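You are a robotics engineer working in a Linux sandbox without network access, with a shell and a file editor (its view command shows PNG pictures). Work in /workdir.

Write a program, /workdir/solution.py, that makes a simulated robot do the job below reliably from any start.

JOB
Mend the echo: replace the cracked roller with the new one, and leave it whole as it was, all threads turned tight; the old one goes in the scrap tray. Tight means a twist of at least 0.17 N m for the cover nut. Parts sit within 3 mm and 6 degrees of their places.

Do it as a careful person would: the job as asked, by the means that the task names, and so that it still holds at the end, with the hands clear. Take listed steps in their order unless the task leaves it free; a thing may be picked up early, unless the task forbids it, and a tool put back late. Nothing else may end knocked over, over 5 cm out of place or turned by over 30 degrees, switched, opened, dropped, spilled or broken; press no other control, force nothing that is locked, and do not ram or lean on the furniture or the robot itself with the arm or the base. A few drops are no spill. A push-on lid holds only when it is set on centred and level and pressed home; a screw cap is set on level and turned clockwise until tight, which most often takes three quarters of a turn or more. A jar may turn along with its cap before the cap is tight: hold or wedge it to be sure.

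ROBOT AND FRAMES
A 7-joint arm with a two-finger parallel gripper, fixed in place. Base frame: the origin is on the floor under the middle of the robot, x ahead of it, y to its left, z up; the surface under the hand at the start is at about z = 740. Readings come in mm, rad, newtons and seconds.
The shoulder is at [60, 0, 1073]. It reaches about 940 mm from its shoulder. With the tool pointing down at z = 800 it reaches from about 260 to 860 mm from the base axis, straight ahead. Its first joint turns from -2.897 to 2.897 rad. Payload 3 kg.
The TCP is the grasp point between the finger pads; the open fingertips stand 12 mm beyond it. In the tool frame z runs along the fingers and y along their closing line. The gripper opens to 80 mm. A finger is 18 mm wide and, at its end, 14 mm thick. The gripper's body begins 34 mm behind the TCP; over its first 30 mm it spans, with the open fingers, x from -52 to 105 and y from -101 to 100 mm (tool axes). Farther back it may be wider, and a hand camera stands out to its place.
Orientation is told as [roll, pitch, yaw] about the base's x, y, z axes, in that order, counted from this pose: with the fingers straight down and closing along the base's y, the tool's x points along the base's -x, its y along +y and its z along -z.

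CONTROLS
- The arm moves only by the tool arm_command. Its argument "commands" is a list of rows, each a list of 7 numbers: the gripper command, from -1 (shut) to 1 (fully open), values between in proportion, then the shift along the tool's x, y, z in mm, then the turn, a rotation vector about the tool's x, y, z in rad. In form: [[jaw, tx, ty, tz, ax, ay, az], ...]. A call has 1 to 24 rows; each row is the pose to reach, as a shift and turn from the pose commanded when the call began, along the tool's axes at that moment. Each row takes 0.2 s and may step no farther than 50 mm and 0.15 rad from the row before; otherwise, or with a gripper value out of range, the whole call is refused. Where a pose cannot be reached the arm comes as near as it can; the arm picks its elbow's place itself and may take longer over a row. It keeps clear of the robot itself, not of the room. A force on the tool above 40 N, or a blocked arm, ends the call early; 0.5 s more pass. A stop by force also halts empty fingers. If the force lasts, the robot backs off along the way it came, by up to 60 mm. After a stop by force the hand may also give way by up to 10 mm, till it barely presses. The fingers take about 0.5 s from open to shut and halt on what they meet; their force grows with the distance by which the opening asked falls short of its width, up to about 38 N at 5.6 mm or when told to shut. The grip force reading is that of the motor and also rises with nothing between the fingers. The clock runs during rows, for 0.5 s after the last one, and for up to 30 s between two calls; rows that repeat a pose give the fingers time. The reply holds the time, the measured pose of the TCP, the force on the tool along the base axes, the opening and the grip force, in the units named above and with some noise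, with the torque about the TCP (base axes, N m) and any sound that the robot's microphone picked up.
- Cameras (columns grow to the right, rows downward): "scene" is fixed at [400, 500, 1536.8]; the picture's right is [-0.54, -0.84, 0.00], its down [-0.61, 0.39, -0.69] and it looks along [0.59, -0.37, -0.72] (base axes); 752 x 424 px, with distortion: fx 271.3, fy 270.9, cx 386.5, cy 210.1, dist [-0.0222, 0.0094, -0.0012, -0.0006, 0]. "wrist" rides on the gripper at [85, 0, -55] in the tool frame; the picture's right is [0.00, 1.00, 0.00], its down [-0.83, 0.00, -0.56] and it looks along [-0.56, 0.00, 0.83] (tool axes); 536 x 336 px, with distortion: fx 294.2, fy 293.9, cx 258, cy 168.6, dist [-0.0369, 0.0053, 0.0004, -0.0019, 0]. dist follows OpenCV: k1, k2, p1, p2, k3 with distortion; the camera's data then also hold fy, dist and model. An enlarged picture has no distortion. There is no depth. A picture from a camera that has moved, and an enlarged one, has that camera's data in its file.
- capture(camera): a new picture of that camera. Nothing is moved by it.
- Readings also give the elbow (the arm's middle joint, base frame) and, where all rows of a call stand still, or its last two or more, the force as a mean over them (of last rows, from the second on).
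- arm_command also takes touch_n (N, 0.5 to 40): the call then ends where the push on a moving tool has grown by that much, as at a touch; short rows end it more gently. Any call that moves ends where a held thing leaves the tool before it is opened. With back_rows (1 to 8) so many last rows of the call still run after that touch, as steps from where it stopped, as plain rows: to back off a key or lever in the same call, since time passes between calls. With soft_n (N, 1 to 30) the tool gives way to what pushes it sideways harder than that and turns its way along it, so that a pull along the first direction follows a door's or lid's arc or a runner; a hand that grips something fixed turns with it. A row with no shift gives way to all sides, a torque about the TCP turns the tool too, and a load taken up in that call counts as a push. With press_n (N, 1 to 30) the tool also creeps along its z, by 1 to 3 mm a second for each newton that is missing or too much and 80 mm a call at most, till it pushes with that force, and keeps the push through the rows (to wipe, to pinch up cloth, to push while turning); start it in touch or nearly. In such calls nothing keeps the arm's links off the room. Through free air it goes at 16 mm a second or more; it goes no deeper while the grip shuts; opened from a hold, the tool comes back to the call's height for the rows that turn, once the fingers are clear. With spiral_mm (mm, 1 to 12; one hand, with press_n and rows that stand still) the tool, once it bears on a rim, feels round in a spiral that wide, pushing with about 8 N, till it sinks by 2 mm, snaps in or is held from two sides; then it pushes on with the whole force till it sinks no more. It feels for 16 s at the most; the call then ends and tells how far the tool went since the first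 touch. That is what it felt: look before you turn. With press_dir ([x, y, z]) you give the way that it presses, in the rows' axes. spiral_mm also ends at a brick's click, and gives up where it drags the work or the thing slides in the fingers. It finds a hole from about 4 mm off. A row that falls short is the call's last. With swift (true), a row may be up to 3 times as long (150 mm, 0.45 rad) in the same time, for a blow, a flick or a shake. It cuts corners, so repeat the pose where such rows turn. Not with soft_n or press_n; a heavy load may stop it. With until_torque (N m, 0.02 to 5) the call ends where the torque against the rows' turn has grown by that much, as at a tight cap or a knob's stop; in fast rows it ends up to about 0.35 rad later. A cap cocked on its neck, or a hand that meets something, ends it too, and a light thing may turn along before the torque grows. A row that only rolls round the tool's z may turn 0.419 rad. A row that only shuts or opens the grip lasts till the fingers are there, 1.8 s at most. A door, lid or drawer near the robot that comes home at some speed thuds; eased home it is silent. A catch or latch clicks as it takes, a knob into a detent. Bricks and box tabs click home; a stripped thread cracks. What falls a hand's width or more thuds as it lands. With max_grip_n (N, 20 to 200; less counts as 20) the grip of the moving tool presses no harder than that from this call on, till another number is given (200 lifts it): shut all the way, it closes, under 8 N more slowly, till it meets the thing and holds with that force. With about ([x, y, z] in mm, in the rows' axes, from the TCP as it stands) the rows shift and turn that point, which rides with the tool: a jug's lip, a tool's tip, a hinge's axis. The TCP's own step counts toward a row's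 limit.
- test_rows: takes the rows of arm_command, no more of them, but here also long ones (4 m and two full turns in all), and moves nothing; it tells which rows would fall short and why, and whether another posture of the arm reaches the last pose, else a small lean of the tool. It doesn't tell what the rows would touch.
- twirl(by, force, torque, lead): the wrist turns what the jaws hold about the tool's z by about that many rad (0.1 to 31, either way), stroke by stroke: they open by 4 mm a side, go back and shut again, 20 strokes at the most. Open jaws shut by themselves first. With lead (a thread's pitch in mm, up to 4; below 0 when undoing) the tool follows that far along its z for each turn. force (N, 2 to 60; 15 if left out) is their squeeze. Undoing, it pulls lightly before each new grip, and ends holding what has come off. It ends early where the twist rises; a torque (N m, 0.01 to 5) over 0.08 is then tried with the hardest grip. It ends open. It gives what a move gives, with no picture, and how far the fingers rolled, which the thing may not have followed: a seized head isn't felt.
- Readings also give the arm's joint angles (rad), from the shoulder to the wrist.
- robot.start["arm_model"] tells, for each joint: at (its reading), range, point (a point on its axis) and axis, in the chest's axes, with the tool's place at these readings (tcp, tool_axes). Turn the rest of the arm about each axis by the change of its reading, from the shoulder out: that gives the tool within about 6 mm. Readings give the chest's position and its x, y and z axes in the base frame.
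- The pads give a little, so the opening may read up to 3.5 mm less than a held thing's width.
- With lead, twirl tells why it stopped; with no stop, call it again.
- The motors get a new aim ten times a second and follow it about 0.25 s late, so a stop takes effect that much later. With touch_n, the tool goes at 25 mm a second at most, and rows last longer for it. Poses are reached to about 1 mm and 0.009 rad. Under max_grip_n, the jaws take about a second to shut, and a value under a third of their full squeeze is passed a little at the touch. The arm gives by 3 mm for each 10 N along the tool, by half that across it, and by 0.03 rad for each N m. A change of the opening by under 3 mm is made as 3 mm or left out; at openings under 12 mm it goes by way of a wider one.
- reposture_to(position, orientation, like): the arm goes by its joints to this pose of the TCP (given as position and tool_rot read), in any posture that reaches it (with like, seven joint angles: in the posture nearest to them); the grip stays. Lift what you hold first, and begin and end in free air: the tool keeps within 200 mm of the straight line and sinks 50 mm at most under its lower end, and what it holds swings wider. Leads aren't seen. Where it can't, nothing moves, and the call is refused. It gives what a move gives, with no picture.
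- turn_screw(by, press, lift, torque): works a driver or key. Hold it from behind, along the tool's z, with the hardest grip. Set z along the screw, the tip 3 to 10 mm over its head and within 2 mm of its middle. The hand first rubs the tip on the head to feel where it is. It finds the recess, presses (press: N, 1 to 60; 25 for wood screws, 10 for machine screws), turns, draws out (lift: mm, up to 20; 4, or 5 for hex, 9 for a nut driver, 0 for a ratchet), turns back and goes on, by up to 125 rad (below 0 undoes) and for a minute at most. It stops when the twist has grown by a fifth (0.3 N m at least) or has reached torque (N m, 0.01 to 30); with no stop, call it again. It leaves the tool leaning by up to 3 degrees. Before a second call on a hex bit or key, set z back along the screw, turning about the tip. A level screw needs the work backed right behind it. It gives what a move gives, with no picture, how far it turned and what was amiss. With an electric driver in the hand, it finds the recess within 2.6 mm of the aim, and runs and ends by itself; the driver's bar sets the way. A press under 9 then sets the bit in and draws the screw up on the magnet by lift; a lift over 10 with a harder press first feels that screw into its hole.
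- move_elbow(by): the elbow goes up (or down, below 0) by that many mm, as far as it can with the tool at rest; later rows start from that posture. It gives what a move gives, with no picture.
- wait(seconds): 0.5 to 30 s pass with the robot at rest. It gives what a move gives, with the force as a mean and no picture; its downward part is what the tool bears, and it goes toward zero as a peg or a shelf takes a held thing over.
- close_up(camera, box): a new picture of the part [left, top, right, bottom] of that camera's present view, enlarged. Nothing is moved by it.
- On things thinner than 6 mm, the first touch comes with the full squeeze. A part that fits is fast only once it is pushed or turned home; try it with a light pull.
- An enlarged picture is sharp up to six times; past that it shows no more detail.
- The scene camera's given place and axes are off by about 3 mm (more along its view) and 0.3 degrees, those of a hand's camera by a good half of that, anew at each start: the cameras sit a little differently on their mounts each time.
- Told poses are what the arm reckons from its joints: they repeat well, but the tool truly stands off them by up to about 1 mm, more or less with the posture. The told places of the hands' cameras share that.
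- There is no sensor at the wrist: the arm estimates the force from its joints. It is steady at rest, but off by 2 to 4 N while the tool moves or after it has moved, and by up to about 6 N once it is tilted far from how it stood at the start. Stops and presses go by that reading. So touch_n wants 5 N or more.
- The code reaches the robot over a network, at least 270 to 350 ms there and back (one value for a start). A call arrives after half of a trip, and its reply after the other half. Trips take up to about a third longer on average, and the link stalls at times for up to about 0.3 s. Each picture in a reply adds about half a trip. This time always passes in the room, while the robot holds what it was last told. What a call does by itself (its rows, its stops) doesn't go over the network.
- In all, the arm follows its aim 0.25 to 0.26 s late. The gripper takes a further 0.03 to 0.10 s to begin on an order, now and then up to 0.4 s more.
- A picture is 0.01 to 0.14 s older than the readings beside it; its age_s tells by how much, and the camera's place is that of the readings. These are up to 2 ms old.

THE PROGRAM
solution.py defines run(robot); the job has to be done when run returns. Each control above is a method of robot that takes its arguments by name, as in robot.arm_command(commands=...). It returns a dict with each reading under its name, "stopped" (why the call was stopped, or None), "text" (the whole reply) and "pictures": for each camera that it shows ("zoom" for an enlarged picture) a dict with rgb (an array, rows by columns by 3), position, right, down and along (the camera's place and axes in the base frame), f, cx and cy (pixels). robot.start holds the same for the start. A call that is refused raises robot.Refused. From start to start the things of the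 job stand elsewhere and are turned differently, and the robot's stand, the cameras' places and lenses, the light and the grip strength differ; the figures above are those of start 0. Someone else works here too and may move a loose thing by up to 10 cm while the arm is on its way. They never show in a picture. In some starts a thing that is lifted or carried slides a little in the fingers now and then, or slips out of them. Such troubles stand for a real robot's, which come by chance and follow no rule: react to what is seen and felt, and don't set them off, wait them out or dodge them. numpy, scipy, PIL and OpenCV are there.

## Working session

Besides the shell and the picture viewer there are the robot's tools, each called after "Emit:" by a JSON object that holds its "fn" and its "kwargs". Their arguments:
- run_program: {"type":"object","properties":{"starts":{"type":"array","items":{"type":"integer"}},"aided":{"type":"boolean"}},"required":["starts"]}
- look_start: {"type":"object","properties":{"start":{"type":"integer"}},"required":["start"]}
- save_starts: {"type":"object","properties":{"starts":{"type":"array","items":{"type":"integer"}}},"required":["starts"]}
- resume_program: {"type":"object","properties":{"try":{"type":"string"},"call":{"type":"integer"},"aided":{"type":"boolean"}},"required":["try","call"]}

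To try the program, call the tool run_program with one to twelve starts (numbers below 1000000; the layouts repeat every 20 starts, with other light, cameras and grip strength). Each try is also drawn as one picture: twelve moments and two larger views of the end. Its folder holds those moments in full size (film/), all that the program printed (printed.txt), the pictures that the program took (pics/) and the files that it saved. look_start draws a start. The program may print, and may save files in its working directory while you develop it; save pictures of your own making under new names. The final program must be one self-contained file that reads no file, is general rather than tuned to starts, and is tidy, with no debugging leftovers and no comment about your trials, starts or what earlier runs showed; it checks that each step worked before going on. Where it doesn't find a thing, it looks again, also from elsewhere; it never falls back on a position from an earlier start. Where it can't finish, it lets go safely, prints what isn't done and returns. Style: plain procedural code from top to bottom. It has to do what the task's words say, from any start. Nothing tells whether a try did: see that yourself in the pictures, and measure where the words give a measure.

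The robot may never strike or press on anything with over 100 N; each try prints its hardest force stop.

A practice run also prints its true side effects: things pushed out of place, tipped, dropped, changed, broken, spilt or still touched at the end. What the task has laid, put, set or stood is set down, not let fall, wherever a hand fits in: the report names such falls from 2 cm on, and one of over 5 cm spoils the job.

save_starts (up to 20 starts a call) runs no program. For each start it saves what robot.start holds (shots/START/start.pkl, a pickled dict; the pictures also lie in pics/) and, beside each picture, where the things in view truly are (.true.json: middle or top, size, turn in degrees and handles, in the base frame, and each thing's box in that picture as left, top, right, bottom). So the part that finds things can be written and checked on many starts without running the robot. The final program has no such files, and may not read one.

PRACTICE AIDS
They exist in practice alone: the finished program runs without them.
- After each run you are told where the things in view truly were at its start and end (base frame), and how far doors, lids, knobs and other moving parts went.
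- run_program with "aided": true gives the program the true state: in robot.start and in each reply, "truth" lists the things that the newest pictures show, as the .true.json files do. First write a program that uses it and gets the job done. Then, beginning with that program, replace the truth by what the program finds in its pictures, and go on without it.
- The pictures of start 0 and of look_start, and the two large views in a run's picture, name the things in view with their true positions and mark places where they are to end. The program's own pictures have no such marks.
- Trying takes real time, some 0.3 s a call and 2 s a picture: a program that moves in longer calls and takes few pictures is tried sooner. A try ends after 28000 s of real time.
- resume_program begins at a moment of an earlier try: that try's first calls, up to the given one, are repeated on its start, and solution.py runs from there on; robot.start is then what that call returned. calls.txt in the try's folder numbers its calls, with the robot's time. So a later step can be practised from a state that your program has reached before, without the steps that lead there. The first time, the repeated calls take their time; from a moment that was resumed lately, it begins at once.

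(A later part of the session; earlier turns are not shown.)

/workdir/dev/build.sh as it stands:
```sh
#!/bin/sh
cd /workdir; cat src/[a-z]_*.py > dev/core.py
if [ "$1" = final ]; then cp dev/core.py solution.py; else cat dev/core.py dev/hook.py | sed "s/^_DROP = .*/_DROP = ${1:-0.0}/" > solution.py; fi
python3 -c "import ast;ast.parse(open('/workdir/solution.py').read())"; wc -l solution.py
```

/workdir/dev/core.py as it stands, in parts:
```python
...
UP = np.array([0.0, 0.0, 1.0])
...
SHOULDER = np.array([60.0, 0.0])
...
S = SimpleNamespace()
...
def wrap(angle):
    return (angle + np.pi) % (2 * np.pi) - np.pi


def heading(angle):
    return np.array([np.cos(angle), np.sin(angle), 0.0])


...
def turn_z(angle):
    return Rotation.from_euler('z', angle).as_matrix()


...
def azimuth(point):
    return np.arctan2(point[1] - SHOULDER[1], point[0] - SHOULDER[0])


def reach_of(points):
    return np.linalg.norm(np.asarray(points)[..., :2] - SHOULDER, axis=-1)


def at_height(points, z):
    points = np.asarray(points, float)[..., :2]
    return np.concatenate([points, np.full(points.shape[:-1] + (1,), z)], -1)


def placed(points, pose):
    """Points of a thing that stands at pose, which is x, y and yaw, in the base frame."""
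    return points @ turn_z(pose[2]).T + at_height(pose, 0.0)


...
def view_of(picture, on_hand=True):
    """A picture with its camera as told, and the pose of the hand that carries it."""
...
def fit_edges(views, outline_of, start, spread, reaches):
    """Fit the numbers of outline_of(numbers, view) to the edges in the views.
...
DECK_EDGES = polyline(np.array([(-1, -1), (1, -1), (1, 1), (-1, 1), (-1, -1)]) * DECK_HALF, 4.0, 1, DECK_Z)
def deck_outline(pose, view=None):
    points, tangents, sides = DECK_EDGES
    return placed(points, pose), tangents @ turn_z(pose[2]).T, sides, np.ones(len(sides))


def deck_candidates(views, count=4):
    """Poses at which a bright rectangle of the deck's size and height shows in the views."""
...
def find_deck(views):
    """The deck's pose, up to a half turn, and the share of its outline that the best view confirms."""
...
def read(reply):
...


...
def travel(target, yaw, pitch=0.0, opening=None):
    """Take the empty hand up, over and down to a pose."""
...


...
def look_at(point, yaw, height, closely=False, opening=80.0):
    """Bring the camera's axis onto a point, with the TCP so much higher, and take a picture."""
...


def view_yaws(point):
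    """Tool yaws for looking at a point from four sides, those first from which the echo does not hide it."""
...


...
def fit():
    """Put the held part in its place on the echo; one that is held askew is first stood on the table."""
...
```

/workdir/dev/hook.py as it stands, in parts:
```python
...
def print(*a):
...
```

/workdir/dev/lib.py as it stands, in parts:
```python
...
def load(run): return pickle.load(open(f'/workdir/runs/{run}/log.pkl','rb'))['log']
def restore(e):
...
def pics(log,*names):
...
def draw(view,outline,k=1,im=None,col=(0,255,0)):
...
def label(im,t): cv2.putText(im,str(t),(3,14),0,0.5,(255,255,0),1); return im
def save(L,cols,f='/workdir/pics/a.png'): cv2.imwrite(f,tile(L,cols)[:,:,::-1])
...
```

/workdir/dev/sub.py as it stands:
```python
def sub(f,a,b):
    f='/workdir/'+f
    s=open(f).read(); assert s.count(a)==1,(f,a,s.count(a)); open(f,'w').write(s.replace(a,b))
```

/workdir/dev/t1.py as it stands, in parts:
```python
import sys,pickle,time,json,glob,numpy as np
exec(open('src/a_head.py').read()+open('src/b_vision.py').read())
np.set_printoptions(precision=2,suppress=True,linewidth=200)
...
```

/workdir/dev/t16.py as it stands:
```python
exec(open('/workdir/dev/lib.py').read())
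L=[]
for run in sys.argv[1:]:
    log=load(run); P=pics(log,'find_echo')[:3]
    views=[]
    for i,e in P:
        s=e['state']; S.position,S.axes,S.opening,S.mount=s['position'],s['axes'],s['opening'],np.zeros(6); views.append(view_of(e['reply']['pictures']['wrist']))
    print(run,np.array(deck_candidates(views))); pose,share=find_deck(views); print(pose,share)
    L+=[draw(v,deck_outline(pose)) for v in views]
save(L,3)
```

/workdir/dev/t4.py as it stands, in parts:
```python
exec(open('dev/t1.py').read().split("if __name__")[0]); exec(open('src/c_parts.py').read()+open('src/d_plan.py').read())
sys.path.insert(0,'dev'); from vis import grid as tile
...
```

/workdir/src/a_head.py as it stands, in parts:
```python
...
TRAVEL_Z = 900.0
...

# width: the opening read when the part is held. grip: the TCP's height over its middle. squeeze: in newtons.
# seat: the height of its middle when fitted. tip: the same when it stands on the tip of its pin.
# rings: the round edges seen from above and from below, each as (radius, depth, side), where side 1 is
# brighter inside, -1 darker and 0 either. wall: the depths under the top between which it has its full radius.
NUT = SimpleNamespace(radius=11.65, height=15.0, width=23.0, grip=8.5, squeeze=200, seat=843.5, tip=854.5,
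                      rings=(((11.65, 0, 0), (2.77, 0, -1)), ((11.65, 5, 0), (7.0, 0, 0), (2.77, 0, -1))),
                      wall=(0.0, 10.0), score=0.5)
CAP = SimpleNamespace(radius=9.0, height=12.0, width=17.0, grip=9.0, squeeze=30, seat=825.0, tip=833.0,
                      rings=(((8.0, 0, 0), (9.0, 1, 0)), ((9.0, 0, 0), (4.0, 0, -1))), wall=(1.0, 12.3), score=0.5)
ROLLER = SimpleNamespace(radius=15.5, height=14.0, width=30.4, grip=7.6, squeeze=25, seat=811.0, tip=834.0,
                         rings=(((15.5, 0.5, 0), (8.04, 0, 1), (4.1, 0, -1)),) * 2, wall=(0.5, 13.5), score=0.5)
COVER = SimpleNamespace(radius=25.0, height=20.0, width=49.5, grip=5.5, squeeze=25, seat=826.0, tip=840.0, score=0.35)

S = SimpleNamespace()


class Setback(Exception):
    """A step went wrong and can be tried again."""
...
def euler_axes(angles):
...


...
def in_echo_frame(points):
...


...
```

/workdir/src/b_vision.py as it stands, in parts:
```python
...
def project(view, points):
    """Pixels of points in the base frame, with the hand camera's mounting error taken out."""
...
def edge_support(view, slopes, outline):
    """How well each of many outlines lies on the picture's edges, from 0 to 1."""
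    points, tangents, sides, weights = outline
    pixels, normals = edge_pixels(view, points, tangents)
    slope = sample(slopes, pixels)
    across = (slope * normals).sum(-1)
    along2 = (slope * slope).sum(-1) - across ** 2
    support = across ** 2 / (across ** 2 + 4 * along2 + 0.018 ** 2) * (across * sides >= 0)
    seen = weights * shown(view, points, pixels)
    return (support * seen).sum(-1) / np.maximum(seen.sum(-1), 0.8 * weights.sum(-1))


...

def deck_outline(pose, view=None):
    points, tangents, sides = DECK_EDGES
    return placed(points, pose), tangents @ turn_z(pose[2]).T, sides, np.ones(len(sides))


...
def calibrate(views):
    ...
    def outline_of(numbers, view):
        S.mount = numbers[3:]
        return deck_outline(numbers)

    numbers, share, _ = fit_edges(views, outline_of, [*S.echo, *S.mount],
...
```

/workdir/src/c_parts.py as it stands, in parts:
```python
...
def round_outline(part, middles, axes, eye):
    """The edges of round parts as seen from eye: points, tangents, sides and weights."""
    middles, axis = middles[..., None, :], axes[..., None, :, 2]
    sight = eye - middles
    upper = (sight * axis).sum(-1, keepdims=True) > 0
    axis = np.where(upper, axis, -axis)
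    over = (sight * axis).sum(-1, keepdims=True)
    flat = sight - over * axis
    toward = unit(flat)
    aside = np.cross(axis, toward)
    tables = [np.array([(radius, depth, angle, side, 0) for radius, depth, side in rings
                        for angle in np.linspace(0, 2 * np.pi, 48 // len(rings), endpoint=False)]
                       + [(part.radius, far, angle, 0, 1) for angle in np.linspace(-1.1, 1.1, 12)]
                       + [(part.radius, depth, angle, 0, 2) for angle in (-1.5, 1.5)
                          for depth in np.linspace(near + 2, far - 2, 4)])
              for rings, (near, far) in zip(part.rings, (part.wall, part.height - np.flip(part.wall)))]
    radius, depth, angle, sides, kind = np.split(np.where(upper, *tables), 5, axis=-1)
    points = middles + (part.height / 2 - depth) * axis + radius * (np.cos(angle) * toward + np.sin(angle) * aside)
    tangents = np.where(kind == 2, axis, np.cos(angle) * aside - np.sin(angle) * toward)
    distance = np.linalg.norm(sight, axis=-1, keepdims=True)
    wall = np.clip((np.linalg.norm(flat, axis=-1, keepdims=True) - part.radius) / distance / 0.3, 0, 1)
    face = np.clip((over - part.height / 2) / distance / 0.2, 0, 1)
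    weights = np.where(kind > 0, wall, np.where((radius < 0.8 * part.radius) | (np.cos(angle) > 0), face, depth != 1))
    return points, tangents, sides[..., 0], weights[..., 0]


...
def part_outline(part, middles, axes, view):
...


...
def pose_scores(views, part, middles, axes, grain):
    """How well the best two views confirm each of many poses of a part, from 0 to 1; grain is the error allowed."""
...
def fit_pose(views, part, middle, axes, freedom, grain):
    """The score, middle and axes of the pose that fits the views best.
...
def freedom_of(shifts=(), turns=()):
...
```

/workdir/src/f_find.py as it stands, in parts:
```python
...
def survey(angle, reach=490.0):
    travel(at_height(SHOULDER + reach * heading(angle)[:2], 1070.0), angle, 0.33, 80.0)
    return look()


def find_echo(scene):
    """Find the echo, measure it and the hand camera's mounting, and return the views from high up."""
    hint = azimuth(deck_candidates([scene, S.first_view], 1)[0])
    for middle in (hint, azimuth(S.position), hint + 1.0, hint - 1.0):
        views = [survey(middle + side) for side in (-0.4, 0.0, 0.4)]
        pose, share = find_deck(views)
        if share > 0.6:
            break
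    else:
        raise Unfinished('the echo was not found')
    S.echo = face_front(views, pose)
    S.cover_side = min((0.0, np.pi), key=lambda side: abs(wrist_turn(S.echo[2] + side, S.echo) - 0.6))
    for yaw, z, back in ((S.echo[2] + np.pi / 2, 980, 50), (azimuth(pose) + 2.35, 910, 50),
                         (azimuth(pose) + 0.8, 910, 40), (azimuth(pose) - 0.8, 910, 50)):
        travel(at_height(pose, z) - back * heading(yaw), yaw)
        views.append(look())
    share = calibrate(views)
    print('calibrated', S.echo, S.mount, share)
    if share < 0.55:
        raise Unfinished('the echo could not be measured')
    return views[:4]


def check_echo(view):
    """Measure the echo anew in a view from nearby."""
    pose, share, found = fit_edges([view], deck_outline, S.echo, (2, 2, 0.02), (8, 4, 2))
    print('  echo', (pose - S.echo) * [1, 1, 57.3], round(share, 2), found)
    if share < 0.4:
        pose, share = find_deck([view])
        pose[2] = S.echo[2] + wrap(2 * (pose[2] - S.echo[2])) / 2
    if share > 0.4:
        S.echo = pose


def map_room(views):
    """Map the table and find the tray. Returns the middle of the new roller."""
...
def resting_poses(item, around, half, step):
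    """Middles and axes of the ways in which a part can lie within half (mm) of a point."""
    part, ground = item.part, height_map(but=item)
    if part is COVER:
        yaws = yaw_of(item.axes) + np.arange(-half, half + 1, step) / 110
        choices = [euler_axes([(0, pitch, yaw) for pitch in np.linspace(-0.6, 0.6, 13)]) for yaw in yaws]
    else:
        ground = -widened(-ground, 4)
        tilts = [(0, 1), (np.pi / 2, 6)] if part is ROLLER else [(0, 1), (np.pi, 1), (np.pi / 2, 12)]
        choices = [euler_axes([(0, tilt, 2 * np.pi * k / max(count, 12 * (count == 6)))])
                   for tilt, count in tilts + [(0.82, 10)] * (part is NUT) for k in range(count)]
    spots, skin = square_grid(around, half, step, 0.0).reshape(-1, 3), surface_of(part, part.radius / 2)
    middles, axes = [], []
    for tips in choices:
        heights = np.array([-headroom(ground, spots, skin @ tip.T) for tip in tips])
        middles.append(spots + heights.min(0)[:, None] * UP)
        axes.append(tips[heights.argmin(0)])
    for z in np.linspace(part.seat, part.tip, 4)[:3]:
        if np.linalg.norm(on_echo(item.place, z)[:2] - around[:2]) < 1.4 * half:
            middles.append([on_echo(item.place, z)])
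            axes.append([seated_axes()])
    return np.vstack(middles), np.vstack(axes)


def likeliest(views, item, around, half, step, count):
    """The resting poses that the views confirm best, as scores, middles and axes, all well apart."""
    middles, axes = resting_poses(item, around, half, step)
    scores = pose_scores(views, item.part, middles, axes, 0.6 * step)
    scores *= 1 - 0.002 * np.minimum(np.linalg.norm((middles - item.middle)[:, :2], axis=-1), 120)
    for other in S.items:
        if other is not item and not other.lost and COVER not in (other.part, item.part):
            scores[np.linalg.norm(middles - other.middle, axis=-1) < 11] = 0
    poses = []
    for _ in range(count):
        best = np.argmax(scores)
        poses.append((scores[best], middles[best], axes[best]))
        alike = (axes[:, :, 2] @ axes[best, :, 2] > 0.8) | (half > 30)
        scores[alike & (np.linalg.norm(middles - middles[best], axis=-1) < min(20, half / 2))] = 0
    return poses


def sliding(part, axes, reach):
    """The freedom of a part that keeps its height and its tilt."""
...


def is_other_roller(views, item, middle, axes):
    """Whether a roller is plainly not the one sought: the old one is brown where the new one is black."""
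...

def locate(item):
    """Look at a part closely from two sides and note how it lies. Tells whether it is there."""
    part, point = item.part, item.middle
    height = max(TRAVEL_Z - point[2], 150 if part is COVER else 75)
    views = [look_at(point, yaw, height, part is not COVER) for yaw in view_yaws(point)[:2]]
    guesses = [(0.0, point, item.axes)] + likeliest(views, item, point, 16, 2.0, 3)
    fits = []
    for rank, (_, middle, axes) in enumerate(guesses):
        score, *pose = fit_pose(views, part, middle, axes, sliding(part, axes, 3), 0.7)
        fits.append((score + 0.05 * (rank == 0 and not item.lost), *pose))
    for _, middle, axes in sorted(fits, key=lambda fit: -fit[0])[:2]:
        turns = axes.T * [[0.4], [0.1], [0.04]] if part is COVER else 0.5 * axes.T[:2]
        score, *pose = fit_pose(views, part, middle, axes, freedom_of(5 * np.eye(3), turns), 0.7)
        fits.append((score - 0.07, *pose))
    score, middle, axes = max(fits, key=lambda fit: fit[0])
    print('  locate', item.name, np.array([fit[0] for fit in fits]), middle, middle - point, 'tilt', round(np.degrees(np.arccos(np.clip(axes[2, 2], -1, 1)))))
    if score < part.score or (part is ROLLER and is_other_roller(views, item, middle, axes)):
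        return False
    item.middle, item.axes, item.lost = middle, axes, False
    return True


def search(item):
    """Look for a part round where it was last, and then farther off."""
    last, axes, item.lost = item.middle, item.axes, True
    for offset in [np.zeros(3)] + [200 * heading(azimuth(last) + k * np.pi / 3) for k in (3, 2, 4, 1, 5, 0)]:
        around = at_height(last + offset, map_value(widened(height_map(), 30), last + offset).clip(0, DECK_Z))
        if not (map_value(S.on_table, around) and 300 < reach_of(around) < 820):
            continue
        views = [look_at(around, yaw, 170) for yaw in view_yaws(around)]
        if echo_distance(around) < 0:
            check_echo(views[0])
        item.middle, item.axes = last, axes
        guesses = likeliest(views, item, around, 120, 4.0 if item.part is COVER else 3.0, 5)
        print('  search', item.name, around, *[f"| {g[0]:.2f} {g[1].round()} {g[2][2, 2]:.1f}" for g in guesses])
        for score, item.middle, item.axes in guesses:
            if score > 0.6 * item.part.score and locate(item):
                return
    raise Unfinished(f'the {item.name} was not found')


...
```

```bash
cd /workdir; dev/build.sh; python3 dev/t16.py 020_start37 020_start40 020_start41 020_start42 020_start45 020_start48 020_start50 020_start52 019_start23 019_start44 019_start46 019_start47 019_start49 019_start51 2>&1 | grep -v "^ \[" | cut -c1-120
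```

```text
1376 solution.py
020_start37 [[177.   462.     0.79]
[173.35 463.72   0.81] 0.5729166666666666
020_start40 [[600.   327.     2.78]
[601.86 325.55   2.8 ] 0.9668508287292817
020_start41 [[633.   264.     2.51]
[633.24 263.59   2.54] 0.9661016949152542
020_start42 [[624.   159.     2.36]
[623.85 158.02   2.37] 0.9635416666666666
020_start45 [[621.   297.     2.36]
[619.64 298.79   2.35] 0.9162011173184358
020_start48 [[666.   390.     1.99]
[667.46 391.33   1.98] 0.6705729166666666
020_start50 [[546.   141.     2.72]
[547.07 140.45   2.72] 1.0
020_start52 [[591.   411.     2.36]
[590.87 408.98   2.37] 0.9095744680851063
019_start23 [[534.   135.     2.25]
[532.26 134.93   2.25] 1.0
019_start44 [[588.    72.     2.25]
[588.61  69.54   2.24] 0.9558011049723757
019_start46 [[534.   393.     0.  ]
[534.72 392.14  -0.02] 0.796875
019_start47 [[465.   186.     2.41]
[464.57 185.89   2.41] 0.9505208333333333
019_start49 [[528.   147.     2.41]
[528.38 146.93   2.42] 0.9659090909090909
019_start51 [[495.   228.     2.41]
[495.66 230.17   2.41] 1.0
```

```bash
cd /workdir; cat > dev/t17.py <<'EOF'
exec(open('/workdir/dev/lib.py').read())
def outl(n,view=None):
    p,t,s,w=deck_outline(n); return p+n[3]*UP,t,s,w
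L=[]
for run in sys.argv[1:]:
    log=load(run); P=pics(log,'find_echo')[:3]
    views=[]
    for i,e in P:
        s=e['state']; S.position,S.axes,S.opening,S.mount=s['position'],s['axes'],s['opening'],np.zeros(6); views.append(view_of(e['reply']['pictures']['wrist']))
    out=[]
    for pose in deck_candidates(views):
        a=[];b=[]
        for view in views:
            f,share,found=fit_edges([view], deck_outline, pose, (5, 5, 0.05), (7, 4, 3)); a.append(min(share, found / len(DECK_EDGES[0]) / 0.8))
            f,share,found=fit_edges([view], outl, [*pose,0], (5, 5, 0.05,5), (7, 4, 3)); b.append(min(share, found / len(DECK_EDGES[0]) / 0.8))
        out.append(f'{max(a):.2f}/{max(b):.2f}')
    print(run,out)
    if '37' in run or '48' in run:
        pose,share=find_deck(views); L+=[draw(v,deck_outline(pose)) for v in views]
save(L,3)
EOF
python3 dev/t17.py 020_start37 020_start40 020_start41 020_start42 020_start45 020_start48 020_start50 020_start52 019_start23 019_start44 019_start46 019_start47 019_start49 019_start51
```

```text
020_start37 ['0.57/0.94', '0.42/0.61', '0.33/0.45', '0.37/0.57']
020_start40 ['0.97/0.97', '0.57/0.56', '0.51/0.51', '0.39/0.39']
020_start41 ['0.97/0.97', '0.54/0.55', '0.57/0.53', '0.29/0.37']
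020_start42 ['0.96/0.96', '0.52/0.59', '0.41/0.43', '0.53/0.51']
020_start45 ['0.92/0.93', '0.55/0.55', '0.39/0.57', '0.44/0.44']
020_start48 ['0.67/0.66', '0.35/0.33', '0.34/0.37', '0.52/0.53']
020_start50 ['1.00/1.00', '0.61/0.59', '0.44/0.44', '0.55/0.55']
020_start52 ['0.91/0.90', '0.39/0.42', '0.44/0.47', '0.42/0.51']
019_start23 ['1.00/1.00', '0.66/0.65', '0.65/0.65', '0.40/0.40']
019_start44 ['0.96/1.00', '0.59/0.61', '0.68/0.53', '0.46/0.46']
019_start46 ['0.80/0.97', '0.51/0.52', '0.67/0.67', '0.39/0.40']
019_start47 ['0.95/0.95', '0.47/0.47', '0.55/0.55', '0.44/0.44']
019_start49 ['0.97/1.00', '0.62/0.63', '0.66/0.68', '0.44/0.44']
019_start51 ['1.00/1.00', '0.64/0.64', '0.64/0.64', '0.45/0.45']
```

View /workdir/pics/a.png

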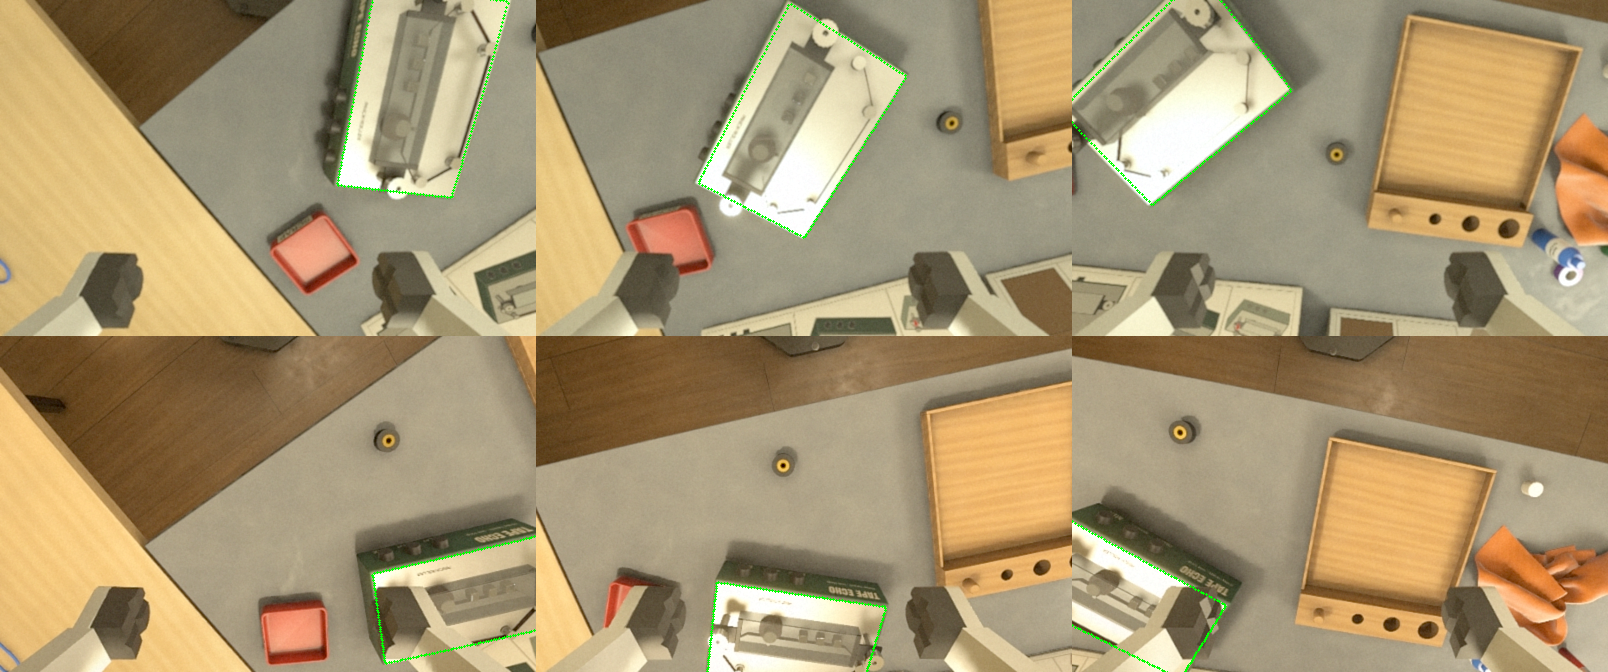

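```bash
cd /workdir; python3 dev/drops.py 020_start40 020_start41 020_start42 020_start45 020_start48 020_start50 020_start52 019_start23 019_start44 019_start46 019_start47 019_start49 019_start50 019_start51 2>&1 | cut -c1-120; grep -h "  echo" runs/019*/log.txt runs/020*/log.txt | awk '{print $(NF-1)}' | sort -n | awk '{a[NR]=$1} END{print NR,a[1],a[2],a[3],a[int(NR*.02)],a[int(NR*.1)],a[int(NR/2)]}'
```

```text
start40 61 cover nut from [-57.  17. 856.] to [-65.  43. 816.] tilt 133
start40 131 cover nut from [ 87. -13. 866.] to [ 98. -26. 848.] tilt 0
start40 160 cover nut from [ 56.  22. 854.] to [ 66.   9. 814.] tilt 90
start41 161 roller cap from [ 24.  -6. 844.] to [ 18.   5. 808.] tilt 180
start42 61 cover nut from [-93. -21. 866.] to [-98. -25. 848.] tilt 0
start42 151 cover nut from [ 74.   1. 856.] to [ 360. -747.   12.] tilt 90
start42 297 cover nut from [ 18.  72. 815.] to [ 360. -747.   12.] tilt 90
start45 65 cover nut from [-94. -22. 865.] to [-98. -25. 848.] tilt 0
start45 168 head cover from [ 14. -32. 878.] to [  0. -25. 826.] tilt 0
start45 315 head cover from [113. -81. 878.] to [ 176. -112.  750.] tilt 180
start48 65 cover nut from [-95. -22. 866.] to [-98. -25. 848.] tilt 0
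start48 94 cover nut from [-68.   6. 861.] to [-73.  -1. 844.] tilt 0
start48 119 cover nut from [-65.   8. 858.] to [-75.  -0. 844.] tilt 0
start48 197 cover nut from [ 93. -22. 866.] to [ 84. -29. 848.] tilt 90
start48 224 cover nut from [ 152. -127.  809.] to [ 136. -119.  752.] tilt 90
start48 302 cracked roller from [143.   7. 862.] to [114.  -2. 809.] tilt 0
start48 350 cracked roller from [222.  29. 815.] to [207.  25. 751.] tilt 0
start48 460 cover nut from [-84. -12. 865.] to [ 137. -118.  752.] tilt 90
start48 601 cover nut from [ 152. -161.  752.] to [ 153. -183.  752.] tilt 90
start48 626 cover nut from [ 158. -174.  785.] to [ 158. -200.  752.] tilt 90
start48 651 cover nut from [ 158. -200.  775.] to [ 184. -199.  750.] tilt 42
start48 676 cover nut from [ 186. -200.  806.] to [ 139. -205.  747.] tilt 180
start48 703 cover nut from [ 140. -206.  796.] to [ 138. -206.  747.] tilt 180
start48 805 cover nut from [ 144. -219.  796.] to [ 144. -219.  747.] tilt 180
start48 831 cover nut from [ 144. -219.  796.] to [ 142. -219.  747.] tilt 180
start48 857 cover nut from [ 142. -219.  798.] to [ 138. -215.  747.] tilt 180
start50 231 new roller from [-138.  246.  793.] to [-137.  246.  747.] tilt 0
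start50 256 new roller from [-71. 144. 787.] to [-87. 165. 747.] tilt 0
start50 325 roller cap from [ 11.  15. 837.] to [  2.  28. 808.] tilt 0
start50 351 roller cap from [ 36. -25. 844.] to [ 22.  -3. 808.] tilt 0
start52 61 cover nut from [-67.   7. 862.] to [-74.  -1. 844.] tilt 0
start52 164 head cover from [ 32. -77. 862.] to [  15. -165.  750.] tilt 180
start52 199 roller cap from [ 18.   5. 840.] to [-18.   9. 811.] tilt 86
start44 213 new roller from [-120.  181.  747.] to [-169.  101.  747.] tilt 0
start51 65 cover nut from [-66.   7. 857.] to [-75.  -1. 844.] tilt 0
start51 234 new roller from [-209.   47.  747.] to [-200.  119.  747.] tilt 0
start51 423 cover nut from [ 50.  27. 825.] to [ 50.  28. 809.] tilt 0
119 0.62 0.65 0.71 0.65 0.77 0.89
```

View /workdir/pics/a.png

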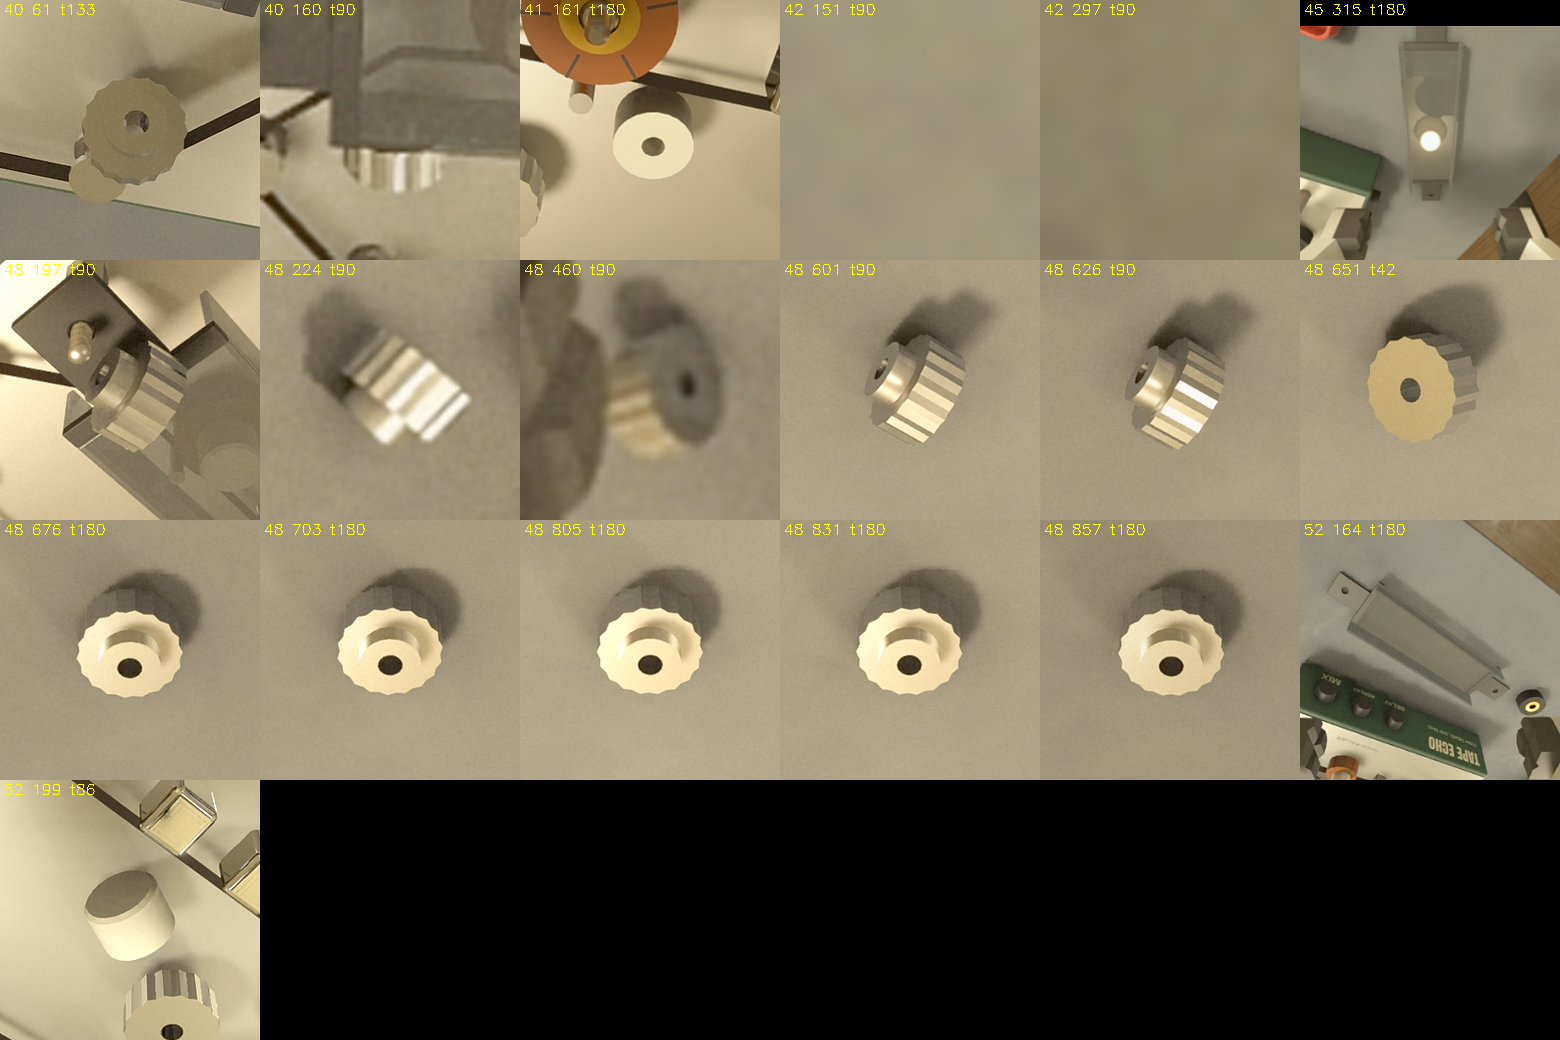

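```bash
cd /workdir; python3 - <<'EOF'
exec(open('dev/sub.py').read())
sub('src/b_vision.py','''    return placed(points, pose), tangents @ turn_z(pose[2]).T, sides, np.ones(len(sides))
''','''    return placed(points, pose) + sum(pose[3:]) * UP, tangents @ turn_z(pose[2]).T, sides, np.ones(len(sides))
''')
sub('src/b_vision.py','''def deck_outline(pose, view=None):
''','''def deck_outline(pose, view=None):
    """The deck's edges for a pose; a fourth number raises them."""
''')
sub('src/b_vision.py','''fit_edges([view], deck_outline, pose, (5, 5, 0.05), (7, 4, 3))
            results.append((min(share, found / len(DECK_EDGES[0]) / 0.8), fitted))''','''fit_edges([view], deck_outline, [*pose, 0], (5, 5, 0.05, 5), (7, 4, 3))
            results.append((min(share, found / len(DECK_EDGES[0]) / 0.8), fitted[:3]))''')
sub('src/b_vision.py','''        return deck_outline(numbers)
''','''        return deck_outline(numbers[:3])
''')
sub('src/f_find.py','''    travel(at_height(SHOULDER + reach * heading(angle)[:2], 1070.0), angle, 0.33, 80.0)
''','''    angle = np.clip(angle, -1.4, 1.9)
    travel(at_height(SHOULDER + reach * heading(angle)[:2], 1070.0), angle, 0.33, 80.0)
''')
sub('src/f_find.py','''        pose, share = find_deck(views)
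        if share > 0.6:
            break
''','''        pose, share = find_deck(views)
        if share < 0.8:
            guess = deck_candidates(views, 1)[0]
            views.append(survey(azimuth(guess), np.clip(reach_of(guess) - 60, 380, 600)))
            pose, share = find_deck(views)
        if share > 0.72:
            break
''')
sub('src/f_find.py','''    return views[:4]''','''    return views[:-3]''')
sub('src/f_find.py','''    if share < 0.4:
        pose, share = find_deck([view])
        pose[2] = S.echo[2] + wrap(2 * (pose[2] - S.echo[2])) / 2
    if share > 0.4:
        S.echo = pose
''','''    if share < 0.4:
        rough, rough_share = find_deck([view])
        rough[2] = S.echo[2] + wrap(2 * (rough[2] - S.echo[2])) / 2
        if rough_share > 0.6:
            pose, share, found = fit_edges([view], deck_outline, rough, (2, 2, 0.02), (8, 4, 2))
    if share > 0.4:
        S.echo = pose
''')
EOF
dev/build.sh
cat > dev/mkloc.py <<'EOF'
exec(open('/workdir/dev/lib.py').read())
import re,os
os.makedirs('/workdir/dev/loc',exist_ok=True)
for run in sys.argv[1:]:
    log=load(run); out=[]
    for line in open(f'/workdir/runs/{run}/log.txt'):
        m=re.match(r'\[(\d+) t=[\d.]+\]\s+locate ([a-z ]+) \[',line)
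        if not m: continue
        n=int(m.group(1)); name=m.group(2)
        es=[e for e in log[max(0,n-12):n] if 'state' in e and 'locate' in e['stack']][-2:]
        if len(es)<2: continue
        box=es[1]['kw'].get('box'); v=restore(es[1])
        cands=[k for k,it in enumerate(es[1]['state']['items']) if it['name']==name]
        k=min(cands,key=lambda k:np.linalg.norm(project(v,es[1]['state']['items'][k]['middle'])-(268,168)))
        it=es[1]['state']['items'][k]
        T=[t for e in es for t in e['reply'].get('truth',[]) if t['name']==name and 'centre' in t]
        T=[t for t in T if np.linalg.norm(np.array(t['centre'])-it['middle'])<(30 if name!='head cover' else 60)]
        t=min(T,key=lambda t:np.linalg.norm(np.array(t['centre'])-it['middle'])) if T else None
        out.append(dict(run=run,n=n,k=k,es=[dict(state=e['state'],reply=dict(pictures=e['reply']['pictures'])) for e in es],truth=t,name=name,search='search' in es[1]['stack']))
    pickle.dump(out,open(f'/workdir/dev/loc/{run}.pkl','wb'))
    print(run,len(out),sum(o['truth'] is None for o in out),sum(o['truth'] is not None and o['truth']['tilt']>5 for o in out))
    if out and run.endswith('48'): print([o['truth'] for o in out if o['truth'] and o['truth']['tilt']>5][0])
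EOF
python3 dev/mkloc.py 020_start40 020_start41 020_start42 020_start45 020_start48 020_start50 020_start52 019_start23 019_start44 019_start46 019_start47 019_start49 019_start50 019_start51; df -h /workdir | tail -1
```

```text
1384 solution.py
020_start40 20 2 15
020_start41 22 0 15
020_start42 50 44 0
020_start45 32 0 15
020_start48 58 19 18
{'name': 'cover nut', 'centre': [673.0, 302.0, 848.0], 'size': [24.0, 24.0, 15.0], 'yaw': -144.0, 'tilt': 90, 'foot_top_z': [833.0, 862.0]}
020_start50 32 0 0
020_start52 24 1 16
019_start23 21 0 0
019_start44 24 1 0
019_start46 21 0 0
019_start47 21 0 0
019_start49 22 0 0
019_start50 26 0 0
019_start51 28 3 0
/dev/vda        252G  4.1G   78G   6% /
```

```bash
cd /workdir; python3 - <<'EOF'
exec(open('dev/sub.py').read())
s=open('src/a_head.py').read()
a=s.index("# width: the opening"); b=s.index("S = SimpleNamespace()")
s=s[:a]+'''# width: the opening read when the part is held. grip: the TCP's height over its middle. squeeze: in newtons.
# seat: the height of its middle when fitted. tip: the same when it stands on the tip of its pin.
# above, below: the round edges seen from there, each as (radius, depth, side, weight); side 1 is brighter
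# inside, -1 darker and 0 either, and an edge of weight -1 must not show. wall: the depths under the top
# between which the part has its full radius. score: how much of its outline a picture must show at the least.
NUT = SimpleNamespace(radius=11.65, height=15.0, width=23.0, grip=8.5, squeeze=200, seat=843.5, tip=854.5,
                      above=((11.65, 0, 0, 1.5), (2.77, 0, -1, 1.5), (7.0, 0, 0, -1)),
                      below=((11.65, 5, 0, 1), (7.0, 0, 0, 1), (2.77, 0, -1, 1)), wall=(0.0, 10.0), score=0.45)
CAP = SimpleNamespace(radius=9.0, height=12.0, width=17.0, grip=9.0, squeeze=30, seat=825.0, tip=833.0,
                      above=((8.0, 0, 0, 1.5), (9.0, 1, 0, 1.5), (2.6, 0, -1, -1)),
                      below=((9.0, 0, 0, 1), (2.6, 0, -1, 1)), wall=(1.0, 12.3), score=0.45)
ROLLER_FACE = ((15.5, 0.5, 0, 1), (8.04, 0, 1, 1), (4.1, 0, -1, 1))
ROLLER = SimpleNamespace(radius=15.5, height=14.0, width=30.4, grip=7.6, squeeze=25, seat=811.0, tip=834.0,
                         above=ROLLER_FACE, below=ROLLER_FACE, wall=(0.5, 13.5), score=0.45)
COVER = SimpleNamespace(radius=25.0, height=20.0, width=49.5, grip=5.5, squeeze=25, seat=826.0, tip=840.0, score=0.35)

'''+s[b:]
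open('src/a_head.py','w').write(s)
sub('src/b_vision.py','''    return (support * seen).sum(-1) / np.maximum(seen.sum(-1), 0.8 * weights.sum(-1))''',
'''    return (support * seen).sum(-1) / np.maximum(seen.clip(0).sum(-1), 0.8 * weights.clip(0).sum(-1))''')
sub('src/c_parts.py','''    tables = [np.array([(radius, depth, angle, side, 0) for radius, depth, side in rings
                        for angle in np.linspace(0, 2 * np.pi, 48 // len(rings), endpoint=False)]
                       + [(part.radius, far, angle, 0, 1) for angle in np.linspace(-1.1, 1.1, 12)]
                       + [(part.radius, depth, angle, 0, 2) for angle in (-1.5, 1.5)
                          for depth in np.linspace(near + 2, far - 2, 4)])
              for rings, (near, far) in zip(part.rings, (part.wall, part.height - np.flip(part.wall)))]
    radius, depth, angle, sides, kind = np.split(np.where(upper, *tables), 5, axis=-1)
''','''    tables = [np.array([(*ring, angle, 0) for ring in rings
                        for angle in np.linspace(0, 2 * np.pi, 48 // len(rings), endpoint=False)]
                       + [(part.radius, far, 0, 1, angle, 1) for angle in np.linspace(-1.1, 1.1, 12)]
                       + [(part.radius, depth, 0, 1, angle, 2) for angle in (-1.5, 1.5)
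                          for depth in np.linspace(near + 2, far - 2, 4)])
              for rings, (near, far) in ((part.above, part.wall), (part.below, part.height - np.flip(part.wall)))]
    radius, depth, sides, weights, angle, kind = np.split(np.where(upper, *tables), 6, axis=-1)
''')
sub('src/c_parts.py','''    weights = np.where(kind > 0,''','''    weights *= np.where(kind > 0,''')
sub('src/f_find.py','''        tilts = [(0, 1), (np.pi / 2, 6)] if part is ROLLER else [(0, 1), (np.pi, 1), (np.pi / 2, 12)]
        choices = [euler_axes([(0, tilt, 2 * np.pi * k / max(count, 12 * (count == 6)))])
                   for tilt, count in tilts + [(0.82, 10)] * (part is NUT) for k in range(count)]
''','''        quarters = range(3 if part is ROLLER else 5)
        choices = [euler_axes([(0, quarter * np.pi / 4, yaw)]) for quarter in quarters
                   for yaw in np.arange(12 if quarter % 4 else 1) * np.pi / 6]
''')
s=open('src/f_find.py').read()
a=s.index("def locate(item):"); b=s.index("def search(item):")
s=s[:a]+'''def best_pose(views, item):
    """The score, middle and axes of the pose near a part's last one that two close views confirm best."""
    part, fits = item.part, []
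    guesses = [(0.0, item.middle, item.axes)] + likeliest(views, item, item.middle, 16, 2.0, 4)
    for rank, (_, middle, axes) in enumerate(guesses):
        score, *pose = fit_pose(views, part, middle, axes, sliding(part, axes, 3), 0.7)
        fits.append((score + 0.05 * (rank == 0 and not item.lost) - 0.07 * is_leaning(part, axes), *pose))
    for _, middle, axes in sorted(fits, key=lambda fit: -fit[0])[:2]:
        turns = axes.T * [[0.4], [0.1], [0.04]] if part is COVER else 0.5 * axes.T[:2]
        for over in (1, -1)[:1 + (part in (NUT, CAP))]:
            score, *pose = fit_pose(views, part, middle, axes * (1, over, over), freedom_of(5 * np.eye(3), turns), 0.7)
            fits.append((score - 0.07, *pose))
    S.fits = fits
    return max(fits, key=lambda fit: fit[0])


def locate(item):
    """Look at a part closely from two sides and note how it lies. Tells whether it is there."""
    part, point = item.part, item.middle
    height = max(TRAVEL_Z - point[2], 150 if part is COVER else 75)
    views = [look_at(point, yaw, height, part is not COVER) for yaw in view_yaws(point)[:2]]
    score, middle, axes = best_pose(views, item)
    print('  locate', item.name, np.array([fit[0] for fit in S.fits]), middle, middle - point, 'tilt', round(np.degrees(np.arccos(np.clip(axes[2, 2], -1, 1)))))
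    if score < part.score or (part is ROLLER and is_other_roller(views, item, middle, axes)):
        return False
    item.middle, item.axes, item.lost = middle, axes, False
    return True


'''+s[b:]
s=s.replace('''def likeliest(''','''def is_leaning(part, axes):
    return part is not COVER and 0.3 < abs(axes[2, 2]) < 0.95


def likeliest(''')
open('src/f_find.py','w').write(s)
EOF
dev/build.sh
cat > dev/t18.py <<'EOF'
exec(open('/workdir/dev/lib.py').read())
PART={'cover nut':NUT,'head cover':COVER,'roller cap':CAP,'cracked roller':ROLLER,'new roller':ROLLER}
def setup(o):
    views=[restore(e) for e in o['es']]; st=o['es'][1]['state']
    S.tray=st['tray']; S.held=None
    S.cover_side=0.0
    S.items=[SimpleNamespace(**dict(it,part=PART[it['name']])) for it in st['items']]
    return views,S.items[o['k']]
def cases(pattern,kind):
    for f in sorted(glob.glob(f'/workdir/dev/loc/{pattern}.pkl')):
        seen=[]
        for o in pickle.load(open(f,'rb')):
            t=o['truth']; k='none' if t is None else 'tilt' if t['tilt']>5 else 'up'
            key=np.r_[t['centre'],t['tilt']] if t else np.r_[o['es'][1]['state']['items'][o['k']]['middle'],0]
            if k!=kind or any(abs(key-s).max()<3 for s in seen): continue
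            seen.append(key); yield o
if __name__=='__main__' and len(sys.argv)>2:
    L=[]
    for o in cases(sys.argv[1],sys.argv[2]):
        views,item=setup(o); t0=time.time()
        score,middle,axes=best_pose(views,item); t=o['truth']
        fine=[pose_scores(views,item.part,middle[None],axes[None],g)[0] for g in (0.3,)]
        tilt=round(np.degrees(np.arccos(np.clip(axes[2,2],-1,1))))
        print(o['run'][4:],o['n'],o['name'][-6:],f'{score:.2f}',np.array(fine),tilt,'|',(t['tilt'],(middle-t['centre']).round()) if t else in_echo_frame(middle).round(),f'{time.time()-t0:.1f}s',flush=True)
        if len(L)<30:
            for v in views:
                im=draw(v,part_outline(item.part,middle,axes,v)); p=np.clip(project(v,middle),(100,100),(436,236)).astype(int)
                L.append(label(im[p[1]-100:p[1]+100,p[0]-100:p[0]+100].copy(),f"{o['run'][9:]} {o['n']} {score:.2f}"))
    save(L,8)
EOF
python3 dev/t18.py '020*' tilt
```

```text
1398 solution.py
start40 76 er nut 0.60 [0.59] 133 | (133, array([-1., -0.,  0.])) 10.2s
start40 247 er nut 0.60 [0.61] 135 | (136, array([-1.,  0.,  1.])) 10.4s
start41 176 er cap 0.84 [0.78] 180 | (180, array([-0.,  0.,  0.])) 10.0s
start45 330  cover 0.40 [0.4] 0 | (180, array([-18.,   6.,   0.])) 8.8s
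start48 212 er nut 0.63 [0.65] 90 | (90, array([ 1.,  0., -0.])) 10.4s
start48 479 er nut 0.27 [0.23] 180 | (90, array([ 9., 10., -4.])) 9.8s
start48 583 er nut 0.69 [0.57] 90 | (90, array([ 0., -0., -0.])) 10.4s
start48 601 er nut 0.44 [0.26] 115 | (90, array([ 3.,  2., -1.])) 9.5s
start48 640 er nut 0.69 [0.62] 90 | (90, array([ 0., -0., -0.])) 10.2s
start48 665 er nut 0.64 [0.66] 41 | (42, array([-0., -1., -1.])) 10.1s
start48 692 er nut 0.69 [0.61] 180 | (180, array([-0., -1.,  0.])) 9.6s
start48 737 er nut 0.68 [0.58] 180 | (180, array([ 0., -1.,  0.])) 9.7s
start48 756 er nut 0.68 [0.54] 180 | (180, array([-1., -0.,  0.])) 10.0s
start48 775 er nut 0.69 [0.63] 180 | (180, array([ 0., -1.,  0.])) 9.8s
start48 794 er nut 0.69 [0.51] 180 | (180, array([ 0., -0.,  0.])) 9.7s
start48 872 er nut 0.65 [0.46] 180 | (180, array([-0., -0.,  0.])) 9.1s
start48 891 er nut 0.70 [0.62] 180 | (180, array([-0., -1.,  0.])) 10.0s
start48 910 er nut 0.66 [0.47] 180 | (180, array([ 0., -0.,  0.])) 9.7s
start52 183  cover 0.35 [0.35] 0 | (180, array([ 1., -0.,  0.])) 8.6s
start52 214 er cap 0.67 [0.61] 90 | (86, array([0., 1., 0.])) 9.0s
```

View /workdir/pics/a.png

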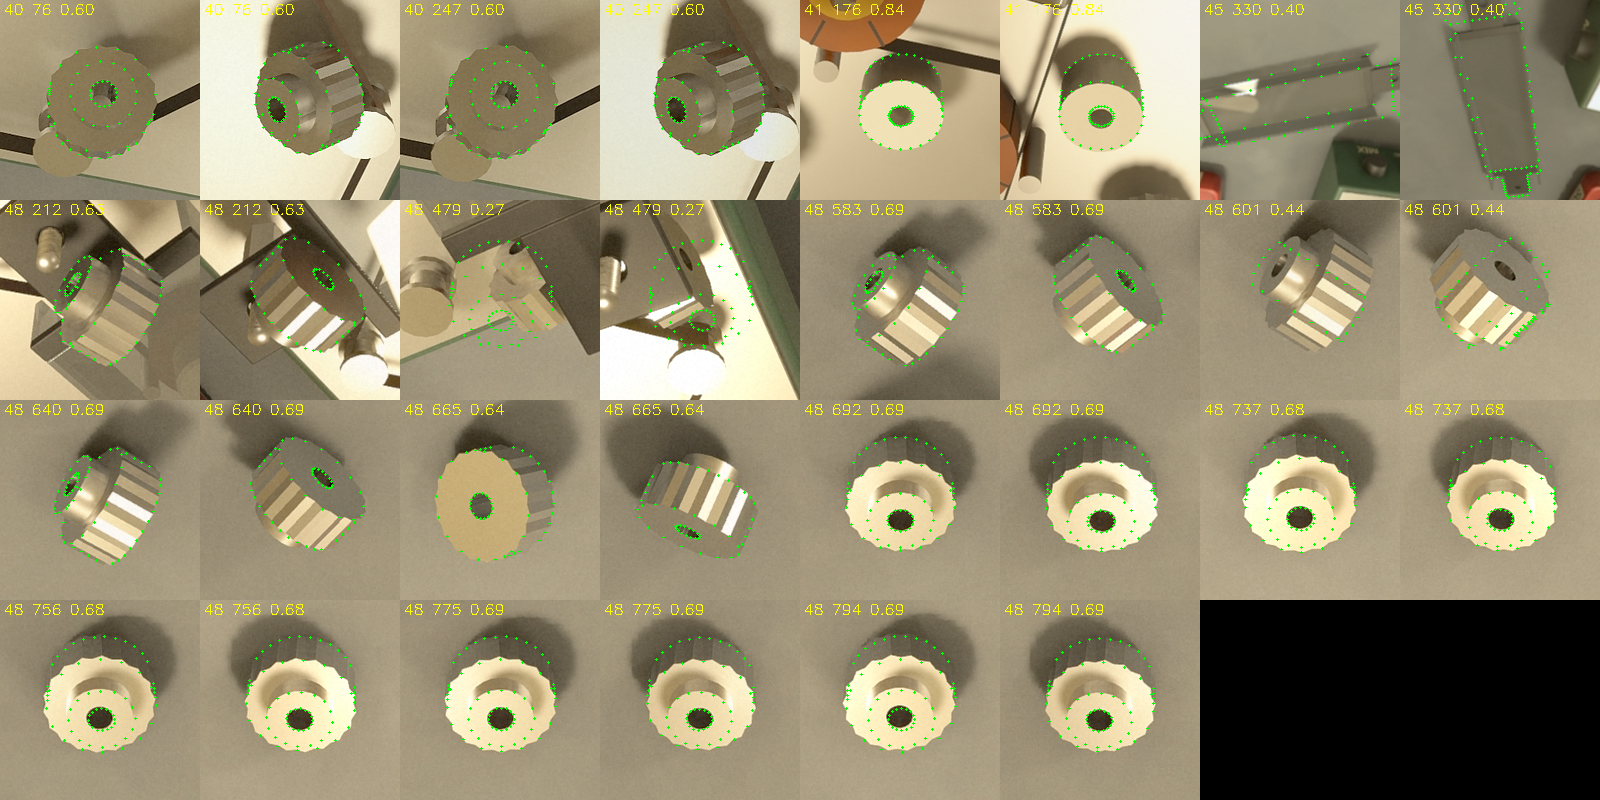

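```bash
cd /workdir; cat > dev/t19.py <<'EOF'
exec(open('/workdir/dev/t18.py').read().split("if __name__")[0])
R={}
for o in cases('019*','up'):
    views,item=setup(o); p=item.part
    if item.lost: continue
    r=[fit_pose(views,p,item.middle+dz*UP,item.axes,sliding(p,item.axes,3),0.7)[0] for dz in (0,2.5,-2.5,5)]
    R.setdefault(o['name'],[]).append([r[0],max(r[1:3]),r[3]])
for k,v in R.items(): v=np.array(v); print(k,len(v),'true',np.percentile(v[:,0],[0,10,50,100]),'off2.5',np.percentile(v[:,1],[50,90,100]),'off5',v[:,2].max().round(2))
EOF
python3 dev/t19.py & python3 dev/t18.py '020*' none | awk '{print $1,$2,$4,$5,$6,$7,$9,$10,$11,$12}' | sort -k4 -r | head -14; wait
```

```text
cover nut 29 true [0.6  0.66 0.72 0.81] off2.5 [0.52 0.61 0.65] off5 0.45
head cover 14 true [0.46 0.57 0.66 0.76] off2.5 [0.63 0.71 0.73] off5 0.58
roller cap 14 true [0.73 0.74 0.8  0.85] off2.5 [0.64 0.69 0.69] off5 0.49
cracked roller 14 true [0.76 0.77 0.8  0.84] off2.5 [0.56 0.58 0.65] off5 0.48
new roller 13 true [0.93 0.94 0.95 0.96] off2.5 [0.8  0.84 0.88] off5 0.57
start52 179 0.25 [0.31] 38 | -32. 820.] 8.8s 
start48 240 nut 0.63 [0.59] 119 [203. -25. 751.] 10.4s
start48 521 nut 0.56 [0.51] 118 [-74. -84. 799.] 10.5s
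start42 288 nut 0.56 [0.43] 107 [ 30. 72. 816.]
start42 230 nut 0.54 [0.56] 117 [-87. -85. 802.] 9.5s
start42 238 nut 0.54 [0.54] 73 [ 8. 66. 810.]
start48 475 nut 0.54 [0.54] 68 [-35. 66. 810.] 9.8s
start42 388 nut 0.53 [0.53] 72 [-27. 66. 810.] 10.4s
start42 297 nut 0.51 [0.53] 77 [ 14. 66. 809.]
start42 320 nut 0.51 [0.51] 78 [ 26. 67. 809.]
start42 179 nut 0.50 [0.54] 49 [ 88. -1. 845.]
start48 579 nut 0.50 [0.51] 122 [ 41. -16. 855.]
start48 540 nut 0.50 [0.46] 123 [-86. -86. 805.] 10.1s
start42 209 nut 0.50 [0.45] 119 [-56. -89. 807.] 10.9sTraceback (most recent call last):
  File "/workdir/dev/t18.py", line 29, in <module>
    save(L,8)
    ~~~~^^^^^
  File "<string>", line 19, in save
  File "/workdir/dev/vis.py", line 25, in grid
    return np.vstack([np.hstack(L[i:i+cols]) for i in range(0,len(L),cols)])
                      ~~~~~~~~~^^^^^^^^^^^^^
    return _nx.concatenate(arrs, 1, dtype=dtype, casting=casting)
           ~~~~~~~~~~~~~~~^^^^^^^^^^^^^^^^^^^^^^^^^^^^^^^^^^^^^^^
ValueError: all the input array dimensions except for the concatenation axis must match exactly, but along dimension 0, the array at index 0 has size 200 and the array at index 2 has size 196
```

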